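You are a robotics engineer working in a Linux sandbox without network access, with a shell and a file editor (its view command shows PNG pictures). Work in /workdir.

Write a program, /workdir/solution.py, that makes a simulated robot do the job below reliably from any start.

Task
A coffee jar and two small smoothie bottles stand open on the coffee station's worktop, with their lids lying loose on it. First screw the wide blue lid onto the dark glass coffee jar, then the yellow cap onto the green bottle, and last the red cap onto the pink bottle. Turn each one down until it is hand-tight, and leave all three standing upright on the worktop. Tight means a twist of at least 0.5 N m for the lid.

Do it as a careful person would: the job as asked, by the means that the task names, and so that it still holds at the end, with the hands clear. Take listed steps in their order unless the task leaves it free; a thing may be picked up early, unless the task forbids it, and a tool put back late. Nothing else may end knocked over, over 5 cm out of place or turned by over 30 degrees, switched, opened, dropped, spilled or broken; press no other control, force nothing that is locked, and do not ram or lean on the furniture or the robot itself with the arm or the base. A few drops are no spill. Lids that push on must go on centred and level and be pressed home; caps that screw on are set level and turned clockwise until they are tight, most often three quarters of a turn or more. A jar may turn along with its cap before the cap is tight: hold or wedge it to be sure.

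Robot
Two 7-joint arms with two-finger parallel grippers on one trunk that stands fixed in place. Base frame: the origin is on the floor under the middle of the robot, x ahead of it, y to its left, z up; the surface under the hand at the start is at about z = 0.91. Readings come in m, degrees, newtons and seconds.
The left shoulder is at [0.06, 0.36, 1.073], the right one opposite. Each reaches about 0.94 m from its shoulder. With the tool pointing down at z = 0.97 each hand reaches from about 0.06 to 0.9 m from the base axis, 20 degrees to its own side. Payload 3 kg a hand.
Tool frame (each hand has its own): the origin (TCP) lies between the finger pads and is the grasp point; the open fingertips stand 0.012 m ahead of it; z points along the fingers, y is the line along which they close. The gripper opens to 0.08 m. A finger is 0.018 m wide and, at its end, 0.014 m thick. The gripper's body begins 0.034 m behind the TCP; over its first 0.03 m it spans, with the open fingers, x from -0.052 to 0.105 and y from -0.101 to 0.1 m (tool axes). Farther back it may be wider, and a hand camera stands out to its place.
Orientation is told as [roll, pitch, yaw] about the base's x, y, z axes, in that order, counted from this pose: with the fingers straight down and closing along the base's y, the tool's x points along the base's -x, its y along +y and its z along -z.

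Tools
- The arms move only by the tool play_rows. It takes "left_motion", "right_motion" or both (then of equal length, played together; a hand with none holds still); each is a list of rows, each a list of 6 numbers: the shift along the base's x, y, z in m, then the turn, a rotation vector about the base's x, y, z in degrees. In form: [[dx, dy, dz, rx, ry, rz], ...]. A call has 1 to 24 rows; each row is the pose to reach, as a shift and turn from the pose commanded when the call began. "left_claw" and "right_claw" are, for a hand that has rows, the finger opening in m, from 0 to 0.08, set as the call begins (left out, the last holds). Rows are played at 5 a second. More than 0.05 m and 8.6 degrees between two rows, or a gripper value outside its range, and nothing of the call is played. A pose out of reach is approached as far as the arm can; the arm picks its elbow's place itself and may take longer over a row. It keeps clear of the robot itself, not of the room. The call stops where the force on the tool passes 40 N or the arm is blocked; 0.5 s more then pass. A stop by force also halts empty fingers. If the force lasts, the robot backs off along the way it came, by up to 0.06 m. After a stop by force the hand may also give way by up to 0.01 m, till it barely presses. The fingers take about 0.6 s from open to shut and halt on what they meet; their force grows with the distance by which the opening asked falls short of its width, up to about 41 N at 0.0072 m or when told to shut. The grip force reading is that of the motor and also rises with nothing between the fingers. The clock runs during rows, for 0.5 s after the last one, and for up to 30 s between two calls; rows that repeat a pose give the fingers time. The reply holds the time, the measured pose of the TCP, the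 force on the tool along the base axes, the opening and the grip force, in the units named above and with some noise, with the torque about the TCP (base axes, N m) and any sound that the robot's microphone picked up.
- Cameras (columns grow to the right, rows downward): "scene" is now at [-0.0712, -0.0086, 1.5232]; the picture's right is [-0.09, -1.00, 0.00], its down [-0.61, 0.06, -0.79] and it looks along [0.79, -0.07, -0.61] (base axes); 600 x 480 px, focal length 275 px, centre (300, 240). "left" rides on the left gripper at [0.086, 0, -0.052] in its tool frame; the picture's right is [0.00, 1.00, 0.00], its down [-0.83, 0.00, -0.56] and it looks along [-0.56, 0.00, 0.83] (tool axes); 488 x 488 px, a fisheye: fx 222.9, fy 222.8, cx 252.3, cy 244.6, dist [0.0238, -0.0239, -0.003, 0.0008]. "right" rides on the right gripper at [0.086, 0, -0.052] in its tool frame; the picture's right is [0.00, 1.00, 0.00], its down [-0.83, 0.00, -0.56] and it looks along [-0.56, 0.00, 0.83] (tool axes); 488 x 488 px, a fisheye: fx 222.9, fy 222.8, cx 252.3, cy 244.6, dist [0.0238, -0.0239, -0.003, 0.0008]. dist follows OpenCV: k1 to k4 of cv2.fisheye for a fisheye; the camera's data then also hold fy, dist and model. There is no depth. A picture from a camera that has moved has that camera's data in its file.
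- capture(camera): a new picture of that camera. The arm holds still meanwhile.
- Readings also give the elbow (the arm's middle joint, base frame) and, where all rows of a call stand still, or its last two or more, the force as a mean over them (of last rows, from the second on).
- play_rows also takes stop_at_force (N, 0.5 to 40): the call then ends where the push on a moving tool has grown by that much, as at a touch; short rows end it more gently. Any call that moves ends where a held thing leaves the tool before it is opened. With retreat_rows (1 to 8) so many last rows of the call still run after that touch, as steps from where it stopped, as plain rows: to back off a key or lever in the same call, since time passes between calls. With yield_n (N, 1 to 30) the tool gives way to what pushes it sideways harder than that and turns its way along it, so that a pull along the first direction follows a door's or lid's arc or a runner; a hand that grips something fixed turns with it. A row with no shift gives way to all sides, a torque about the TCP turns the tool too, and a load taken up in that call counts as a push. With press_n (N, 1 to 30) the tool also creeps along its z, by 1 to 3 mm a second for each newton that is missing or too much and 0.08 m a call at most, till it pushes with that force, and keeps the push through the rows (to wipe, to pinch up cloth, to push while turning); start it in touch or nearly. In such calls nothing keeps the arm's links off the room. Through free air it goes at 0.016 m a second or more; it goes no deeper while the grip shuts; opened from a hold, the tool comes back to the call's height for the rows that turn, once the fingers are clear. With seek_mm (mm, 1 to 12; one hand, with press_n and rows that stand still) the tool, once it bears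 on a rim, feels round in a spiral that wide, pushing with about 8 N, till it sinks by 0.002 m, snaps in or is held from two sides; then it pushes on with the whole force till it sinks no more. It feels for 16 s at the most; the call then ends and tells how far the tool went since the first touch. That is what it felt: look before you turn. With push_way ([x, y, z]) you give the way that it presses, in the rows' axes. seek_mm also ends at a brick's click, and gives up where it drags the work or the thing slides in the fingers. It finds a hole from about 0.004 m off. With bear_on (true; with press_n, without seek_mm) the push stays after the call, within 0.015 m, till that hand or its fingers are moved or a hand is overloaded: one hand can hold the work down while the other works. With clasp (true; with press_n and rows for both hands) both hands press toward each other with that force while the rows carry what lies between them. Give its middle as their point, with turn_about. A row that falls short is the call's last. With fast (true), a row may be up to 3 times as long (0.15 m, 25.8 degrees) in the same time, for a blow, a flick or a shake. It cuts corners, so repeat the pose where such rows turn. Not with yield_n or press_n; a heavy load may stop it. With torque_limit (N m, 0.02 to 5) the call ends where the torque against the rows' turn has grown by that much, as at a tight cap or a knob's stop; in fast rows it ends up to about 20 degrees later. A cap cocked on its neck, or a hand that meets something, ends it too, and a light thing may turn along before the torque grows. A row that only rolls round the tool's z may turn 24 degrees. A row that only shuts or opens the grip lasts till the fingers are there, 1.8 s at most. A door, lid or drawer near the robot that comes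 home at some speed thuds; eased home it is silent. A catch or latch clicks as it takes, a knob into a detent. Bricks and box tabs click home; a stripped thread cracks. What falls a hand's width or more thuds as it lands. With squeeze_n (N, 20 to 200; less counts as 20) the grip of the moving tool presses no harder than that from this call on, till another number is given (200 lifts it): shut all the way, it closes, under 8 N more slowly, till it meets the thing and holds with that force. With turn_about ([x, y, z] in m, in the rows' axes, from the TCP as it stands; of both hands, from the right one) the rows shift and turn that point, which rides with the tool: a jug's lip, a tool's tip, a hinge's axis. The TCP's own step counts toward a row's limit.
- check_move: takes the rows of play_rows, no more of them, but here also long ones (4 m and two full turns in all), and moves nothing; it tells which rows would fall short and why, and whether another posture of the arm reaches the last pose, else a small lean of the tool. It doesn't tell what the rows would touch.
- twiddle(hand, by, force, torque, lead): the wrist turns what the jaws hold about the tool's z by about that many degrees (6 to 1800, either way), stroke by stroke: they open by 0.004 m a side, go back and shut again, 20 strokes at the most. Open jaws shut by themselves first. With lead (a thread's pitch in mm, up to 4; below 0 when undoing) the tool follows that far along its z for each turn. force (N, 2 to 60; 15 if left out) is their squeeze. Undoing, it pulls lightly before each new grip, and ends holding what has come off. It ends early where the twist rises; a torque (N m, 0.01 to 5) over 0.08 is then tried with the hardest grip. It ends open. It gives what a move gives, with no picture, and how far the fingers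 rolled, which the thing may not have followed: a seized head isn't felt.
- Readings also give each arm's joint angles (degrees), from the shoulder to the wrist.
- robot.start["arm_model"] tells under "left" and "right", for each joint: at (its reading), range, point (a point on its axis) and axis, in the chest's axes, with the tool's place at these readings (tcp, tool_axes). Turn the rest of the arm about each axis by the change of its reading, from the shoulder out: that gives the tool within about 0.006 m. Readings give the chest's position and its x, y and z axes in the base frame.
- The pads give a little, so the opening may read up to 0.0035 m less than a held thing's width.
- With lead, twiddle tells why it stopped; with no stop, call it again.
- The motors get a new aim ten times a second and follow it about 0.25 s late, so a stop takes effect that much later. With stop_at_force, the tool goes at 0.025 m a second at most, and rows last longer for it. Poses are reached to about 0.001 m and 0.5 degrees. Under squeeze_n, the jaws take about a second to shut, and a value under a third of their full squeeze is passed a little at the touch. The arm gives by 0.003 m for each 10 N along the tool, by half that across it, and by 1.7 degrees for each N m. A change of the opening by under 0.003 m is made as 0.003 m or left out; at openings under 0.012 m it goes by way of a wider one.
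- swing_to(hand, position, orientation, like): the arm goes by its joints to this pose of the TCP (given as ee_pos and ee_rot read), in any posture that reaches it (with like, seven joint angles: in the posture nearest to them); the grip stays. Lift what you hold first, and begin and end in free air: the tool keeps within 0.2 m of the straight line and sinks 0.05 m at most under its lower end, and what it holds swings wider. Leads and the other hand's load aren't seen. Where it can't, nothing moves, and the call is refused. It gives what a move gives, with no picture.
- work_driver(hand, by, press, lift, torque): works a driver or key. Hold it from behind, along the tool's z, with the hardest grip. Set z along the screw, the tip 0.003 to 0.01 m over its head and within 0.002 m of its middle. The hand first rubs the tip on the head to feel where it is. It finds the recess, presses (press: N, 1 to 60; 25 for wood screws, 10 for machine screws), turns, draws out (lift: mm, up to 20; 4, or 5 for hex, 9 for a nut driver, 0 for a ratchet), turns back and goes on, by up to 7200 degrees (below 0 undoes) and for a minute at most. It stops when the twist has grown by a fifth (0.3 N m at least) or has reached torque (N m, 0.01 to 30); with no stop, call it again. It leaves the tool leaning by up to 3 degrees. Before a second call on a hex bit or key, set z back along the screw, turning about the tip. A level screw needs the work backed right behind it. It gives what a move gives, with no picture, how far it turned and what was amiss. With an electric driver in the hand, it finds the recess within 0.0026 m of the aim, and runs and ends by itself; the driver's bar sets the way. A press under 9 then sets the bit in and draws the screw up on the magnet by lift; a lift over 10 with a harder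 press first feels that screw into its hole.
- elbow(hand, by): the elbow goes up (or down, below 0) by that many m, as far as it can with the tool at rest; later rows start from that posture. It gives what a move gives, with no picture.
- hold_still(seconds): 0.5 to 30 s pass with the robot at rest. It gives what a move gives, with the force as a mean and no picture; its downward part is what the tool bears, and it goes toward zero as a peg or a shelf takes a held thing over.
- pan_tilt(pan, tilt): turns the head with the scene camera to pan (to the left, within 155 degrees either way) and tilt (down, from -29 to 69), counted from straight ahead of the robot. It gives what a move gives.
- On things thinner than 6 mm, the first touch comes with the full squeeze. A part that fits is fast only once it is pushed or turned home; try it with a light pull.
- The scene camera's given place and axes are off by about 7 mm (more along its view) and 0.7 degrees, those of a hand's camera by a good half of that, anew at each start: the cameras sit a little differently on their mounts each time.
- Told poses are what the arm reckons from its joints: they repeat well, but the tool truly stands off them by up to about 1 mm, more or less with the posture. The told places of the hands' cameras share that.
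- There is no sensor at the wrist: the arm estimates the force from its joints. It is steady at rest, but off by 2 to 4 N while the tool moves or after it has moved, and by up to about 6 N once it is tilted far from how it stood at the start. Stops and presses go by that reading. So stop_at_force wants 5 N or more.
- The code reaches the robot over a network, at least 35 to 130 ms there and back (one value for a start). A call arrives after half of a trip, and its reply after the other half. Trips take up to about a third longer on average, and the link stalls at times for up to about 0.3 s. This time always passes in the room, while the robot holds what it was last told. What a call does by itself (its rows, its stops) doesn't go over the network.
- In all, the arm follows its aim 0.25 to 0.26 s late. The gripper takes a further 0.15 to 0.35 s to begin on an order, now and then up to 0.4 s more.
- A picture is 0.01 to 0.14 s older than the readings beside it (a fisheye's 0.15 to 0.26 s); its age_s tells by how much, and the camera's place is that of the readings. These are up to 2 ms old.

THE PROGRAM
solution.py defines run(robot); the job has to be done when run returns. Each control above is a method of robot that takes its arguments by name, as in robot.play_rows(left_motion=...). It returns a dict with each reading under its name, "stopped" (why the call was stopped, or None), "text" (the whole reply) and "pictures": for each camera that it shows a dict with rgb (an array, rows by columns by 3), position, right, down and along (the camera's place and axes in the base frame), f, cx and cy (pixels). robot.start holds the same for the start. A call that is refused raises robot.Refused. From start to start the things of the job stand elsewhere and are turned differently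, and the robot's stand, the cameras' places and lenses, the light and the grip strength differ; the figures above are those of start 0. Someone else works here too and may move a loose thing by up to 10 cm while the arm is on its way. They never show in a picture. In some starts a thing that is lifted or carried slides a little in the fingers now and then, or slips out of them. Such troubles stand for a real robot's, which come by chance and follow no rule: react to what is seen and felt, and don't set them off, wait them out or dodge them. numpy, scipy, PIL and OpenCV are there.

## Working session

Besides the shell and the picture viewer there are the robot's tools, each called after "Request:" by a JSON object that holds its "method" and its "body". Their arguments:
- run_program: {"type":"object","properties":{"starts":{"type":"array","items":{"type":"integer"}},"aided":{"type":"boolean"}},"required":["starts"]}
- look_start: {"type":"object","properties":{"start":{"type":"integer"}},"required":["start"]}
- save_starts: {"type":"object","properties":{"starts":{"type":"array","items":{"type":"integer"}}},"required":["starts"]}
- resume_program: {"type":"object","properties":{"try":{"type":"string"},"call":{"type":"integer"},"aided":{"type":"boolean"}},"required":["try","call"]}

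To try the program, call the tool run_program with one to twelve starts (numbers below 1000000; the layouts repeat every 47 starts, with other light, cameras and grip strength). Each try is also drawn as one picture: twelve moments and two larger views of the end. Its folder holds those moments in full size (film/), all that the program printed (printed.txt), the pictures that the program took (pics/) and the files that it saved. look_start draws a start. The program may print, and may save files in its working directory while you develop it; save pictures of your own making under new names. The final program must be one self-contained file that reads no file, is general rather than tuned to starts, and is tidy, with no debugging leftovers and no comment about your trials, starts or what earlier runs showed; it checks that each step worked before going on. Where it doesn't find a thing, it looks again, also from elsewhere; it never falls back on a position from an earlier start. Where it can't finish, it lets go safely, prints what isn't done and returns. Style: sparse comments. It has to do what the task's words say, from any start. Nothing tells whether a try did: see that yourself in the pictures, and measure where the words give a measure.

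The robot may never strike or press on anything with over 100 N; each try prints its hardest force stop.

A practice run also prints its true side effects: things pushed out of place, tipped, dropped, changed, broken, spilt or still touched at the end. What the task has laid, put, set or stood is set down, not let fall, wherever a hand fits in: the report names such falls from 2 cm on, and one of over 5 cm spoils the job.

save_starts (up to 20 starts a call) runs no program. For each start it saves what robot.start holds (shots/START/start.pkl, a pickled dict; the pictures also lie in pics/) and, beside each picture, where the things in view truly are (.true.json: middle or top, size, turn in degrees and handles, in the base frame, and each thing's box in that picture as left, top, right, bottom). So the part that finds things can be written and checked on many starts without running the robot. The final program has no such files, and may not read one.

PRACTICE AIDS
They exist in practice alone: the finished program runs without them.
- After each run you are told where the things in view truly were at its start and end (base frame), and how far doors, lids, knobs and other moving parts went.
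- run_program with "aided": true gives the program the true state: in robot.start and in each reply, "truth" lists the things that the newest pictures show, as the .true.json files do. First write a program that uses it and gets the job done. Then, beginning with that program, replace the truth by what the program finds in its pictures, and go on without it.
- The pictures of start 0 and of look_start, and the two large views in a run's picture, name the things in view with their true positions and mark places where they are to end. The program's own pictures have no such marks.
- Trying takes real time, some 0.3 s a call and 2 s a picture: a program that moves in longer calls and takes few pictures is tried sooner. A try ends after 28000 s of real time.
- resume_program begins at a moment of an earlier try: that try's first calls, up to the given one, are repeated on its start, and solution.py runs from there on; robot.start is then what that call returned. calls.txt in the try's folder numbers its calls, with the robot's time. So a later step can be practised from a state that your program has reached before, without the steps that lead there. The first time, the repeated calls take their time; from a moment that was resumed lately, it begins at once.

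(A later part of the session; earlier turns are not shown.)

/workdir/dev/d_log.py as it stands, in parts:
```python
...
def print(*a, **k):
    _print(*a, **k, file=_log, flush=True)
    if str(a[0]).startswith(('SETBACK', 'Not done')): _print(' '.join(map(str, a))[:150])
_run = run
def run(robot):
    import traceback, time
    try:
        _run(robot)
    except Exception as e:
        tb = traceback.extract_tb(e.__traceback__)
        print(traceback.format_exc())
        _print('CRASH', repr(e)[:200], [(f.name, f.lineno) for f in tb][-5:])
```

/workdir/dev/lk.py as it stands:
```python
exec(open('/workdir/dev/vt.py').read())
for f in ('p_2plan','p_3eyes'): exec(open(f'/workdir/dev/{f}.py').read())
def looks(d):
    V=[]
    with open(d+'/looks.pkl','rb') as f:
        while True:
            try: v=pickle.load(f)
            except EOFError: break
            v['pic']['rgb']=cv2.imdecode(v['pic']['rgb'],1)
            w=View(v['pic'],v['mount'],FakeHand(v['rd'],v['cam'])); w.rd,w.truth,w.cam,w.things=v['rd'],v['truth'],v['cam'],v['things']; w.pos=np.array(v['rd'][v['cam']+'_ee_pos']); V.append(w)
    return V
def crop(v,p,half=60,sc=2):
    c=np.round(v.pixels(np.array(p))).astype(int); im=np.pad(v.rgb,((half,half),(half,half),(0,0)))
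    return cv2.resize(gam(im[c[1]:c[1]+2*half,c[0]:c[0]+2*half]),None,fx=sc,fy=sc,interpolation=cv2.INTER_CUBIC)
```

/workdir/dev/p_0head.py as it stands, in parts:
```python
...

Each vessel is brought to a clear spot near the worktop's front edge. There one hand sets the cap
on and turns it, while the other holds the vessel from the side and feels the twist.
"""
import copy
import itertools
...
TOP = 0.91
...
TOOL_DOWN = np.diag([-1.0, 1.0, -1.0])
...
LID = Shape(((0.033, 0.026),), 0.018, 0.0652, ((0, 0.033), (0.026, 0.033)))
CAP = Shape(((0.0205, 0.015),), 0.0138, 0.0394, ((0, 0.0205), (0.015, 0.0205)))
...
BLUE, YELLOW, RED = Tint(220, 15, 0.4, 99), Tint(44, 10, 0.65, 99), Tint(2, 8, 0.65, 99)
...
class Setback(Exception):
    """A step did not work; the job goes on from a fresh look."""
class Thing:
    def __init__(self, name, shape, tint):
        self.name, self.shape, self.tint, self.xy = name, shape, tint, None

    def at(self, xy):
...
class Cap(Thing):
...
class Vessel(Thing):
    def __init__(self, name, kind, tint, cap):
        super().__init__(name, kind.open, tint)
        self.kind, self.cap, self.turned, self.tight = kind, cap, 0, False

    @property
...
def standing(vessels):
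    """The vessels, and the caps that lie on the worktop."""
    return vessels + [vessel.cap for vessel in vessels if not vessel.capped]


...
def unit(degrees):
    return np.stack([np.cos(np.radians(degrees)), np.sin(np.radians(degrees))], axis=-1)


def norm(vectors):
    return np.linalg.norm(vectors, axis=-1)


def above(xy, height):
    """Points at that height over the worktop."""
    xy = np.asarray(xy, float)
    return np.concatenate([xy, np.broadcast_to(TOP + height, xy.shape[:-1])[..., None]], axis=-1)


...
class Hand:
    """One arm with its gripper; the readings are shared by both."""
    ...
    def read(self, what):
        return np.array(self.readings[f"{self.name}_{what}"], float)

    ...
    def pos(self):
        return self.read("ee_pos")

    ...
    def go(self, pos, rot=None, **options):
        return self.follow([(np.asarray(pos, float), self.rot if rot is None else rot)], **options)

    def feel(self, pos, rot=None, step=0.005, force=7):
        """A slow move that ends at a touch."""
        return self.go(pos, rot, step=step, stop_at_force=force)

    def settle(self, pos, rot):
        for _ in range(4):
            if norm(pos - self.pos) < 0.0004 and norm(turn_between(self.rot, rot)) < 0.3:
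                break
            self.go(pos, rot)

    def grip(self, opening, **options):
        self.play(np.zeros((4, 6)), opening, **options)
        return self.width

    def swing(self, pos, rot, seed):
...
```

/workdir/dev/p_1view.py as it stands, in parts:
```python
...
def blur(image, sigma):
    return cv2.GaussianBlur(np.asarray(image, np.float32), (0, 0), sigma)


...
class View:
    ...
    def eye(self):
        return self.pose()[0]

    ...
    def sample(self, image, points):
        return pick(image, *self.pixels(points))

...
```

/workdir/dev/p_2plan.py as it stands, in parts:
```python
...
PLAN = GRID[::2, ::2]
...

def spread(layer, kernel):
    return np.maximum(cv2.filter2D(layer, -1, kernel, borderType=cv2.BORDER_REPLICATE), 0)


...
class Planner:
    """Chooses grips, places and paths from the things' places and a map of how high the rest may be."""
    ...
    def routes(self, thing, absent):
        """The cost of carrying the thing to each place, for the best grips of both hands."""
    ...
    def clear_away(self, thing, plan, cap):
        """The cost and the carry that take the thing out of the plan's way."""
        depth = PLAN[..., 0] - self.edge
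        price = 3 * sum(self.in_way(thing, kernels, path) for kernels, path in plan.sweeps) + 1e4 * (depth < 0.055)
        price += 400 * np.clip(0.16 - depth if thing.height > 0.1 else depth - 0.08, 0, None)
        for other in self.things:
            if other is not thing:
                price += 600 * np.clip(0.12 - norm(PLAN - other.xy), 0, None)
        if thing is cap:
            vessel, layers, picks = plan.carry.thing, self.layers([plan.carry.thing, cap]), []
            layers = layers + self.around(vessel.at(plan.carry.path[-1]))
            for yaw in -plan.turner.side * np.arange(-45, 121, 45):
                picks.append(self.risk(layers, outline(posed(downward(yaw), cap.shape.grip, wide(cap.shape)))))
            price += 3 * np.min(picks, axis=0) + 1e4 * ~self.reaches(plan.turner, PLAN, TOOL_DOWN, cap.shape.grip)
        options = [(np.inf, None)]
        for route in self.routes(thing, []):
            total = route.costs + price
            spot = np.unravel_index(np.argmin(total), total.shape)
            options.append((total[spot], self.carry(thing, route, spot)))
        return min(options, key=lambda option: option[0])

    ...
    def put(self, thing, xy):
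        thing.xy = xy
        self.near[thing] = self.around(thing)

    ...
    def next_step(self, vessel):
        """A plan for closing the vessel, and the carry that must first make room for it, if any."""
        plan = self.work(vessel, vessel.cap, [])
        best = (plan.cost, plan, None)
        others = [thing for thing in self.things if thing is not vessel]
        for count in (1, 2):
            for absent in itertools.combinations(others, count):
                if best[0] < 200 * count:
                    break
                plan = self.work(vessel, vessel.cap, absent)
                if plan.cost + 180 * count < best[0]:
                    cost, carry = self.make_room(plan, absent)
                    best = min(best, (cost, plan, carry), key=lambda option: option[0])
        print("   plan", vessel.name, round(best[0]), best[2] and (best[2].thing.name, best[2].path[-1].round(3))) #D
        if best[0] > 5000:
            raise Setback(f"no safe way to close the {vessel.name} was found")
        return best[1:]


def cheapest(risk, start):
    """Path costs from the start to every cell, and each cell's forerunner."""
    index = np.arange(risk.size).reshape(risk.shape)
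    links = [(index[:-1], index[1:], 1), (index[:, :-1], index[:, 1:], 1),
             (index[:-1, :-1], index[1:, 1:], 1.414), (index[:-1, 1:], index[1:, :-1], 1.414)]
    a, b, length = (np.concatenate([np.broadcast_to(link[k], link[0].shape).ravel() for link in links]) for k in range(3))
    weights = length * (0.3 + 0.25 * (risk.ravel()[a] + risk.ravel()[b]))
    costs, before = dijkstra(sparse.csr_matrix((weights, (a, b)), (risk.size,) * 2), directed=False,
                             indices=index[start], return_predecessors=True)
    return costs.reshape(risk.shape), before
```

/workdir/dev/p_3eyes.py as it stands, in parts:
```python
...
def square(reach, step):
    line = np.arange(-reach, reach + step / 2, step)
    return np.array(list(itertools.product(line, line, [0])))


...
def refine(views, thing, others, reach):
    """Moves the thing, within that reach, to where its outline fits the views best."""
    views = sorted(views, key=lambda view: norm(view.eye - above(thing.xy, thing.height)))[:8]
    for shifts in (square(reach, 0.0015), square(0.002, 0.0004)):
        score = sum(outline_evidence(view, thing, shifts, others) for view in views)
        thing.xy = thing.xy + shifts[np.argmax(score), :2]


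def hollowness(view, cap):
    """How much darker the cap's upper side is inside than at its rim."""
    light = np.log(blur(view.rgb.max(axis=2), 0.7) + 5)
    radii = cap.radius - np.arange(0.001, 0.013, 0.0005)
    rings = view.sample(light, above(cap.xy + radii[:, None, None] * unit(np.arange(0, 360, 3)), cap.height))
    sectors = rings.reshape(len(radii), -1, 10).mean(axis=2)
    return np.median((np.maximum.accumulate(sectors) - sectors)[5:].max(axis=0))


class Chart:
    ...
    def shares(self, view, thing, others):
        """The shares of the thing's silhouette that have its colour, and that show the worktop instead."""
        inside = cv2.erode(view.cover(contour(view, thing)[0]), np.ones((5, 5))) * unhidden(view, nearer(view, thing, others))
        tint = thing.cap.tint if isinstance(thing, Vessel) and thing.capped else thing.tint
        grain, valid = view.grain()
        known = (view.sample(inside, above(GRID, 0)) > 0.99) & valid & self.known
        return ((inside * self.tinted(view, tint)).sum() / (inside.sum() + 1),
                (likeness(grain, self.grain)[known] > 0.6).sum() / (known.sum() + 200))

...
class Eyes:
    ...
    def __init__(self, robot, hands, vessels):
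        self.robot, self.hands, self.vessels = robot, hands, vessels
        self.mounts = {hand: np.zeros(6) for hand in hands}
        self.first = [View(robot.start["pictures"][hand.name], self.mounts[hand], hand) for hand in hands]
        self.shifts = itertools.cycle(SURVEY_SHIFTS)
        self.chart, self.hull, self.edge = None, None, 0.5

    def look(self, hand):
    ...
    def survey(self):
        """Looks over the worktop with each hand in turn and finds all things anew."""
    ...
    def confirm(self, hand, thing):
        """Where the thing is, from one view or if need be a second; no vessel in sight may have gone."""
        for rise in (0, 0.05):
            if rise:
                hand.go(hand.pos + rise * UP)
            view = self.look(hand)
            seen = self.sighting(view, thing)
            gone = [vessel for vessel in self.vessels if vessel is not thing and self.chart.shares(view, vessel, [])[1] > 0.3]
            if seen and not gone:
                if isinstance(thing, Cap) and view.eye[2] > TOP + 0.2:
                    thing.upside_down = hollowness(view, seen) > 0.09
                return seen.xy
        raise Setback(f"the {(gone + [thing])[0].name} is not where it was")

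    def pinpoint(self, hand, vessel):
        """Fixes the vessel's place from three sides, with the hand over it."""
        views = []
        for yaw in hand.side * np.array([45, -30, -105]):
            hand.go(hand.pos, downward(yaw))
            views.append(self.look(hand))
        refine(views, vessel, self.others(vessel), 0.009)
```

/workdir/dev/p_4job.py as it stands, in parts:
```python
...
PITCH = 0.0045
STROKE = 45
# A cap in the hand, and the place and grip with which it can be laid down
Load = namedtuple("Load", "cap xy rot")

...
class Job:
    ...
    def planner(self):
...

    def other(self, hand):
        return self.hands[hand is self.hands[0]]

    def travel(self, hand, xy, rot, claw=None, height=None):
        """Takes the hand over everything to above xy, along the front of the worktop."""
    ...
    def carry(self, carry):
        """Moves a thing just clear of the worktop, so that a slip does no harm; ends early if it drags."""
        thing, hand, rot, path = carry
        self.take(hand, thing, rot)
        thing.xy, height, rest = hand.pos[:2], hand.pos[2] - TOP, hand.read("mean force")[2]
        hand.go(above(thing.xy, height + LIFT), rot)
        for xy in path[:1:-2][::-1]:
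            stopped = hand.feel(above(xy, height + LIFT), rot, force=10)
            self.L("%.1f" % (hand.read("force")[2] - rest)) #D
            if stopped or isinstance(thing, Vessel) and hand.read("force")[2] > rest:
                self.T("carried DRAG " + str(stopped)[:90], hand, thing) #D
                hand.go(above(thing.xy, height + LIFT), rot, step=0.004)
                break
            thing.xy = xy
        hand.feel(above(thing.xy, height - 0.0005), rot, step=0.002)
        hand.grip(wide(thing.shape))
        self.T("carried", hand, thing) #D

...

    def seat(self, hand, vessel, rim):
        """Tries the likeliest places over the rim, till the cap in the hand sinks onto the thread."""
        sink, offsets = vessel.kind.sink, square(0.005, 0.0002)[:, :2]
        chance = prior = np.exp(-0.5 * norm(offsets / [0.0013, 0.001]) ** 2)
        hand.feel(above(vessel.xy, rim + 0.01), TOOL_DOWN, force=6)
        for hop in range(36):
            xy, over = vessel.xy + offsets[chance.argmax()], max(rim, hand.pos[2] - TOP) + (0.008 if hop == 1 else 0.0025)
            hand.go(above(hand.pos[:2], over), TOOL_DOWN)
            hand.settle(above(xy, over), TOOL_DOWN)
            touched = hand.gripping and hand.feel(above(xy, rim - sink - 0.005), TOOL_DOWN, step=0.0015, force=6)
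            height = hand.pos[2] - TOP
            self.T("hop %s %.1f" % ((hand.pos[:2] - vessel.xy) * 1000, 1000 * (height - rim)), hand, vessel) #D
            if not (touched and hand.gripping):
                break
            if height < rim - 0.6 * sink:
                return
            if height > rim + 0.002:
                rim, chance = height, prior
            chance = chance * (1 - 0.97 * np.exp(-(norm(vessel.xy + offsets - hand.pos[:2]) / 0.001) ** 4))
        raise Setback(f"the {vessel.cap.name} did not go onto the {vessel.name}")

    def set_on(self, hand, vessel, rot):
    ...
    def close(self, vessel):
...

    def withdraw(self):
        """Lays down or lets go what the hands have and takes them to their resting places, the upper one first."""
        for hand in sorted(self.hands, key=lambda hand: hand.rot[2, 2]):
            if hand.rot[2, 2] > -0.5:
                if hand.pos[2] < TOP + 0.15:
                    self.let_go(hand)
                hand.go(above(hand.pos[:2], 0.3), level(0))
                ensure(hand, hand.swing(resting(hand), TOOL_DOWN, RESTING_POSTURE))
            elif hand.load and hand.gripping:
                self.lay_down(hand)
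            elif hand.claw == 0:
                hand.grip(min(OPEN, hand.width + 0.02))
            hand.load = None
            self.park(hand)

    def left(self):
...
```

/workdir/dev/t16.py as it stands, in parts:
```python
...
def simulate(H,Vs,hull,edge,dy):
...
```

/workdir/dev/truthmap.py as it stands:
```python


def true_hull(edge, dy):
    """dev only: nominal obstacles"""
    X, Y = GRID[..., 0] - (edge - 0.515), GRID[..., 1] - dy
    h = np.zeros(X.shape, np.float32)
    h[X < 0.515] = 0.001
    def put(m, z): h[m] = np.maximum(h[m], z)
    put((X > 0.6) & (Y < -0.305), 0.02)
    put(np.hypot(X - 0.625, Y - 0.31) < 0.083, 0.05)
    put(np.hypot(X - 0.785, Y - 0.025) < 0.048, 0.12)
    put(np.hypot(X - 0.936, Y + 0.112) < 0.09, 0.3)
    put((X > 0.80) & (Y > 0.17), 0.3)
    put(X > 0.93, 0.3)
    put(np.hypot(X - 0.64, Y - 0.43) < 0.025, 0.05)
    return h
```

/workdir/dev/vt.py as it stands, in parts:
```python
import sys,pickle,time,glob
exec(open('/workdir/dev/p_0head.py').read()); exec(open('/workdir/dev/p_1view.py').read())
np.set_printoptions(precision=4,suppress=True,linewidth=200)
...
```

```bash
cd /workdir; cat > dev/t18.py <<'E'
exec(open('/workdir/dev/lk.py').read())
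def holl(view, cap, f):
    light = np.log(f(view.rgb))
    radii = cap.radius - np.arange(0.001, 0.013, 0.0005)
    rings = view.sample(light, above(cap.xy + radii[:, None, None] * unit(np.arange(0, 360, 3)), cap.height))
    sectors = rings.reshape(len(radii), -1, 10).mean(axis=2)
    return np.median((np.maximum.accumulate(sectors) - sectors)[5:].max(axis=0))
f0=lambda rgb: blur(rgb.max(axis=2),0.7)+5
def f1(rgb):
    l=(blur(rgb,0.7)/255)**2.2; return (np.ptp(l,axis=2)+1e-3)**(1/2.2)
rows=[];ims=[]
for d in sorted(glob.glob('/workdir/runs/02[346]_*')):
    for i,v in enumerate(looks(d)):
        if not v.truth or v.eye[2]<TOP+.2 or v.rd['claw']==0: continue
        for t in v.truth:
            if t['name']=='lid' and t['centre'][2]<.93 and norm(np.array(t['centre'][:2])-v.pos[:2])<.01:
                cap=Cap('c',LID if t['size'][0]>.05 else CAP,RED); cap.xy=np.array(t['centre'][:2]); refine([v],cap,[],0.003)
                rows.append((t['tilt']>90,t['size'][0]>.05,holl(v,cap,f0),holl(v,cap,f1),d[-11:],i))
for r in sorted(rows): print('%d %d %.2f %.2f %s %d'%r)
E
python dev/t18.py
```

```text
0 0 0.01 0.00 024_start17 0
0 0 0.01 0.01 /026_start9 27
0 0 0.01 0.01 /024_start8 0
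0 0 0.01 0.01 /026_start1 39
0 0 0.01 0.01 026_start17 27
0 0 0.02 0.01 024_start17 7
0 0 0.02 0.01 /026_start3 28
0 0 0.02 0.01 /026_start1 28
0 0 0.02 0.02 026_start17 38
0 0 0.02 0.02 /026_start9 37
0 0 0.03 0.03 /026_start3 38
0 0 0.03 0.02 026_start30 55
0 0 0.03 0.03 026_start25 27
0 0 0.03 0.03 026_start30 45
0 0 0.03 0.03 026_start25 103
0 0 0.03 0.02 026_start25 151
0 0 0.04 0.03 026_start25 135
0 0 0.04 0.03 026_start25 87
0 0 0.04 0.02 026_start25 55
0 0 0.05 0.04 026_start25 119
0 0 0.05 0.04 026_start25 71
0 0 0.05 0.02 026_start25 39
0 0 0.07 0.04 026_start25 38
0 0 0.07 0.03 026_start25 70
0 0 0.07 0.04 026_start25 102
0 0 0.08 0.04 026_start25 150
0 0 0.08 0.05 026_start25 54
0 0 0.09 0.05 026_start25 134
0 0 0.09 0.05 026_start25 118
0 0 0.09 0.05 026_start25 86
0 1 0.01 0.01 /026_start1 17
0 1 0.02 0.02 026_start30 16
0 1 0.02 0.01 026_start30 33
0 1 0.02 0.01 /026_start9 16
0 1 0.03 0.02 /023_start9 15
0 1 0.03 0.02 026_start25 16
0 1 0.03 0.02 024_start17 9
0 1 0.03 0.02 023_start17 16
0 1 0.03 0.02 026_start17 16
0 1 0.03 0.01 023_start30 16
0 1 0.03 0.02 /026_start3 16
0 1 0.04 0.04 024_start30 0
1 0 0.17 0.17 024_start17 5
1 0 0.17 0.16 024_start17 3
1 0 0.21 0.21 024_start17 2
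1 0 0.24 0.23 024_start17 4
```

```bash
cd /workdir; python - <<'E'
def sub(p,*pairs):
    s=open(p).read()
    for a,b in pairs:
        assert s.count(a)==1,(p,a,s.count(a))
        s=s.replace(a,b)
    open(p,'w').write(s)
sub('dev/p_0head.py',
('''Each vessel is brought to a clear spot near the worktop's front edge. There one hand sets the cap
on and turns it, while the other holds the vessel from the side and feels the twist.
''','''Each vessel is brought to a clear spot near the worktop's front edge. There one hand sets the cap
on and turns it, while the other holds the vessel from the side and feels the twist. In the end the
vessels are put back where they stood.
'''),
('''        self.kind, self.cap, self.turned, self.tight = kind, cap, 0, False
''','''        self.kind, self.cap, self.turned, self.tight = kind, cap, 0, False
'''),
('''        self.name, self.shape, self.tint, self.xy = name, shape, tint, None
''','''        self.name, self.shape, self.tint, self.xy, self.home = name, shape, tint, None, None
'''),
('''        self.play(np.zeros((4, 6)), opening, **options)
        return self.width
''','''        if self.play(np.zeros((4, 6)), opening, **options):
            self.play(np.zeros((4, 6)), opening, **options)
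        return self.width
'''))
sub('dev/p_3eyes.py',
('''    """How much darker the cap's upper side is inside than at its rim."""
    light = np.log(blur(view.rgb.max(axis=2), 0.7) + 5)
''','''    """How much darker the cap's upper side is inside than at its rim, white glare aside."""
    light = np.log(np.ptp((blur(view.rgb, 0.7) / 255) ** 2.2, axis=2) + 1e-3) / 2.2
'''),
('''        grain, valid = view.grain()
        known = (view''','''        tint = tint._replace(saturation=min(tint.saturation, 0.25))  # glare makes it pale
        grain, valid = view.grain()
        known = (view'''),
('''        self.chart, self.hull, self.edge = None, None, 0.5
''','''        self.chart, self.hull, self.edge, self.missed = None, None, 0.5, {}
'''),
('''            gone = [vessel for vessel in self.vessels if vessel is not thing and self.chart.shares(view, vessel, [])[1] > 0.3]
            if seen and not gone:
                if isinstance(thing, Cap) and view.eye[2] > TOP + 0.2:
                    thing.upside_down = hollowness(view, seen) > 0.09
                return seen.xy
        raise Setback(f"the {(gone + [thing])[0].name} is not where it was")
''','''            gone = [vessel for vessel in self.vessels if vessel is not thing and self.chart.shares(view, vessel, [])[1] > 0.3]
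            gone = [other for other in gone + [thing] * (seen is None) if not self.found_again(other)]
            if not gone:
                if isinstance(thing, Cap) and view.eye[2] > TOP + 0.2:
                    thing.upside_down = hollowness(view, seen or thing) > 0.1
                return (seen or thing).xy
        self.missed.update({other: other.xy for other in gone})
        raise Setback(f"the {gone[0].name} is not where it was")

    def found_again(self, thing):
        """Whether the survey that followed on missing the thing showed it at that very place."""
        return thing in self.missed and norm(self.missed[thing] - thing.xy) < 0.005
'''))
sub('dev/p_2plan.py',
('''def spread(layer, kernel):''','''def astray(thing, xy):
    """The price of leaving the thing there, and not where it stood."""
    return 4000 * np.clip(norm(xy - thing.home) - 0.015, 0, None)


def spread(layer, kernel):'''),
('''        options = [(np.inf, None)]
        for route in self.routes(thing, []):
''','''        if isinstance(thing, Vessel) and thing.tight and thing.home is not None:
            price += np.minimum(astray(thing, PLAN), 150)
        return self.best_carry(thing, price)

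    def best_carry(self, thing, price):
        """The cost and the carry to the best place, each place having its price."""
        options = [(np.inf, None)]
        for route in self.routes(thing, []):
'''),
('''        return best[1:]

''','''        return best[1:]

    def homeward(self, vessels):
        """The least cost of putting the vessels back, and the carry with which that begins, if any."""
        best = (sum(astray(vessel, vessel.xy) for vessel in vessels), None)
        for vessel in vessels:
            xy = vessel.xy
            if norm(xy - vessel.home) < 0.035:
                continue
            cost, carry = self.best_carry(vessel, astray(vessel, PLAN) + 1e4 * (PLAN[..., 0] < self.edge + 0.045))
            if carry and norm(carry.path[-1] - xy) > 0.02:
                self.put(vessel, carry.path[-1])
                cost += self.homeward([other for other in vessels if other is not vessel])[0]
                self.put(vessel, xy)
                best = min(best, (cost, carry), key=lambda option: option[0])
        return best

'''))
sub('dev/p_4job.py',
('''        thing.xy, height, rest = hand.pos[:2], hand.pos[2] - TOP, hand.read("mean force")[2]
''','''        thing.xy, height, rest = hand.pos[:2], hand.pos[2] - TOP, hand.read("mean force")[2]
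        if thing.home is None:
            thing.home = thing.xy
'''),
('''    def seat(self, hand, vessel, rim):
        """Tries the likeliest places over the rim, till the cap in the hand sinks onto the thread."""
        sink, offsets = vessel.kind.sink, square(0.005, 0.0002)[:, :2]
        chance = prior = np.exp(-0.5 * norm(offsets / [0.0013, 0.001]) ** 2)
        hand.feel(above(vessel.xy, rim + 0.01), TOOL_DOWN, force=6)
        for hop in range(36):
            xy, over = vessel.xy + offsets[chance.argmax()], max(rim, hand.pos[2] - TOP) + (0.008 if hop == 1 else 0.0025)
            hand.go(above(hand.pos[:2], over), TOOL_DOWN)
            hand.settle(above(xy, over), TOOL_DOWN)
            touched = hand.gripping and hand.feel(above(xy, rim - sink - 0.005), TOOL_DOWN, step=0.0015, force=6)
            height = hand.pos[2] - TOP
            self.T("hop %s %.1f" % ((hand.pos[:2] - vessel.xy) * 1000, 1000 * (height - rim)), hand, vessel) #D
            if not (touched and hand.gripping):
                break
            if height < rim - 0.6 * sink:
                return
''','''    def seat(self, hand, vessel, rim):
        """Tries the likeliest places over the rim, till the cap in the hand sinks onto the thread."""
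        sink, offsets = vessel.kind.sink, square(0.005, 0.0002)[:, :2]
        chance = prior = np.exp(-0.5 * norm(offsets / [0.0014, 0.0011]) ** 2)
        # the first touch is off the middle: it tells the rim's height even if the cap has slid in the fingers
        xy = vessel.xy + [0, 0.004]
        hand.go(above(xy, hand.pos[2] - TOP), TOOL_DOWN)
        hand.feel(above(xy, rim + 0.004), TOOL_DOWN, force=6)
        for _ in range(40):
            over = max(rim, hand.pos[2] - TOP) + 0.0025
            hand.go(above(hand.pos[:2], over), TOOL_DOWN)
            hand.settle(above(xy, over), TOOL_DOWN)
            touched = hand.gripping and hand.feel(above(xy, rim - sink - 0.005), TOOL_DOWN, step=0.0015, force=6)
            height = hand.pos[2] - TOP
            self.T("hop %s %.1f" % ((hand.pos[:2] - vessel.xy) * 1000, 1000 * (height - rim)), hand, vessel) #D
            if not (touched and hand.gripping):
                break
            if height < rim - 0.6 * sink:
                return
'''),
('''/ 0.001) ** 4))
''','''/ 0.001) ** 4))
            xy = vessel.xy + offsets[chance.argmax()]
'''),
('''    def withdraw(self):''','''    def put_back(self):
        """Carries the vessels back to where they stood, as near as that is safe."""
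        for _ in range(20):
            cost, carry = self.planner().homeward([vessel for vessel in self.vessels if vessel.home is not None])
            print("   home", round(cost), carry and (carry.thing.name, carry.path[-1].round(3), carry.thing.home.round(3))) #D
            if carry is None:
                break
            self.carry(carry)
            self.travel(carry.hand, carry.thing.xy, carry.rot)
            carry.thing.xy = self.eyes.confirm(carry.hand, carry.thing)
        self.withdraw()

    def withdraw(self):'''))
s=open('dev/p_4job.py').read()
s=s[:s.index('def run(robot):')]+'''def run(robot):
    job = Job(robot)
    for _ in range(ATTEMPTS):
        try:
            job.withdraw()
            job.eyes.survey()
            while job.left():
                job.close(job.left()[0])
            job.put_back()
            return
        except (Setback, robot.Refused) as setback:
            print("Looking again:", setback)
    try:
        job.withdraw()
    except (Setback, robot.Refused) as setback:
        print("The hands are not clear:", setback)
    undone = [f"the {vessel.cap.name} on the {vessel.name}" for vessel in job.left()]
    print("Not done:", ", ".join(undone) or "putting the vessels back")
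'''
s=s.replace("STROKE = 45\n","STROKE = 45\nATTEMPTS = 10\n")
open('dev/p_4job.py','w').write(s)
sub('dev/d_log.py',("('SETBACK', 'Not done')","('Looking again', 'Not done', 'The hands')"),
("_run = run\n",'''_play = Hand.play
def play(self, rows, claw=None, **o):
    r = _play(self, rows, claw, **o)
    if r and 'stop_at_force' not in o: print('   STOP', self.name, round(self.readings['t']), np.round(self.pos * 1000), r[:200], self.read('force'))
    return r
Hand.play = play
_run = run
'''))
E
python dev/build.py dev; cat dev/t16.py
```

```text
1292 lines
exec(open('/workdir/dev/t15.py').read().rsplit("if __na"+"me__",1)[0])
exec(open('/workdir/dev/truthmap.py').read())
out=pickle.load(open('/tmp/charts.pkl','rb'))
_p=print
def print(*a): pass
class R: pass
def vessels(): return [Vessel("coffee jar", JARS, DARK, Cap("blue lid", LID, BLUE)),Vessel("green bottle", BOTTLES, GREEN, Cap("yellow cap", CAP, YELLOW)),Vessel("pink bottle", BOTTLES, PINK, Cap("red cap", CAP, RED))]
def simulate(H,Vs,hull,edge,dy):
    o='';t0=time.time()
    try:
      for v in Vs:
        for k in range(6):
            P=Planner(H,standing(Vs),hull,edge); plan,first=P.next_step(v)
            if first is None: break
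            o+=f' mv {first.thing.name[:3]}({first.path[-1][0]-edge:.2f},{first.path[-1][1]-dy:.2f})'; first.thing.xy=first.path[-1]
        v.xy=plan.carry.path[-1]; v.shape=v.kind.shut
        o+=f' | {v.name[:3]}{plan.cost:.0f} {plan.carry.hand.name[0]}{np.degrees(np.arccos(-plan.carry.rot[2,2])):.0f}{plan.turner.name[0]}({v.xy[0]-edge:.3f},{v.xy[1]-dy:.2f})'
    except Setback as e: o+=' FAIL '+str(e)
    return o+' %.0fs'%(time.time()-t0)
if __name__=='__main__':
 for d,(C,T0) in list(out.items())[int(sys.argv[1])::2]:
  r=R(); r.start=pickle.load(open('/workdir/shots/%s/start.pkl'%d.split('start')[1],'rb')); H=[Hand(r,r.start,n) for n in SIDE]
  Vs=vessels()
  for t in standing(Vs): t.xy=T0[t.name].xy
  _p(d[-7:],simulate(H,Vs,C.hull(standing(Vs)),C.edge,T0['blue lid'].xy[1]+.22),flush=True)
```

```bash
cd /workdir; ls -la /tmp/charts.pkl; python - <<'E'
s=open('dev/t16.py').read()
s=s.replace("first.thing.xy=first.path[-1]","mv(first)").replace("v.xy=plan.carry.path[-1]; v.shape=v.kind.shut","mv(plan.carry); v.shape=v.kind.shut; v.tight=True")
s=s.replace("def simulate(","def mv(c):\n    if c.thing.home is None: c.thing.home=c.thing.xy\n    c.thing.xy=c.path[-1]\ndef simulate(")
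s=s.replace("    except Setback","""      for k in range(8):
        cost,c=Planner(H,standing(Vs),hull,edge).homeward(Vs)
        if c is None: break
        mv(c); o+=f' H {c.thing.name[:3]}{cost:.0f}'
      o+=' off '+str([int(1000*norm(v.xy-v.home)) for v in Vs])
    except Setback""")
open('dev/t16.py','w').write(s)
E
(python dev/t16.py 0 > /tmp/o0 2>&1 &  python dev/t16.py 1 > /tmp/o1 2>&1; wait); cat /tmp/o0 /tmp/o1
```

```text
-rw-r--r-- 1 agent agent 16033547 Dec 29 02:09 /tmp/charts.pkl
_start1  mv pin(0.18,0.14) mv gre(0.13,0.08) | cof70 r10r(0.062,-0.01) mv cof(0.19,-0.24) | gre33 l10r(0.062,0.03) mv gre(0.17,-0.11) | pin20 l10r(0.078,-0.05) H pin63 H gre48 off [24, 11, 12] 40s
start17  mv gre(0.18,0.03) | cof87 r0r(0.064,0.02) | gre79 l20r(0.064,0.17) mv cof(0.17,-0.16) mv gre(0.18,0.09) mv red(0.06,0.05) | pin62 l20l(0.064,0.20) H pin185 H gre84 off [32, 11, 10] 41s
start28  | cof55 r0r(0.064,-0.01) mv cof(0.21,-0.14) | gre53 r0r(0.072,-0.29) | pin17 l0l(0.108,-0.05) H pin17 H gre7 off [14, 13, 13] 10s
_start3  mv gre(0.19,-0.27) | cof32 r0r(0.062,-0.01) mv cof(0.21,-0.14) | gre24 r0r(0.078,-0.29) | pin17 l0l(0.110,-0.05) H pin38 H gre23 off [13, 14, 12] 12s
start14  mv gre(0.22,0.25) | cof90 r10r(0.064,-0.01) mv cof(0.19,-0.25) | gre114 l10r(0.064,0.02) mv gre(0.18,-0.14) | pin53 l30r(0.108,-0.05) H pin35 H gre15 off [10, 14, 13] 15s
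_start2  | cof166 r10r(0.062,-0.01) mv cof(0.16,0.04) | gre37 r0r(0.086,-0.23) mv cof(0.24,-0.23) | pin30 l10r(0.098,-0.05) H pin27 H gre6 off [12, 14, 15] 14s
start29  mv pin(0.24,0.14) | cof53 l0l(0.064,0.21) | gre52 l0l(0.064,0.03) mv gre(0.22,-0.03) | pin52 l0r(0.112,-0.05) H pin69 H cof50 H gre33 off [12, 15, 14] 24s
_start9  | cof120 r20r(0.060,-0.02) mv cof(0.26,-0.12) | gre45 l0l(0.064,0.21) | pin37 l0r(0.068,-0.06) H pin66 H gre44 off [22, 13, 14] 11s
```

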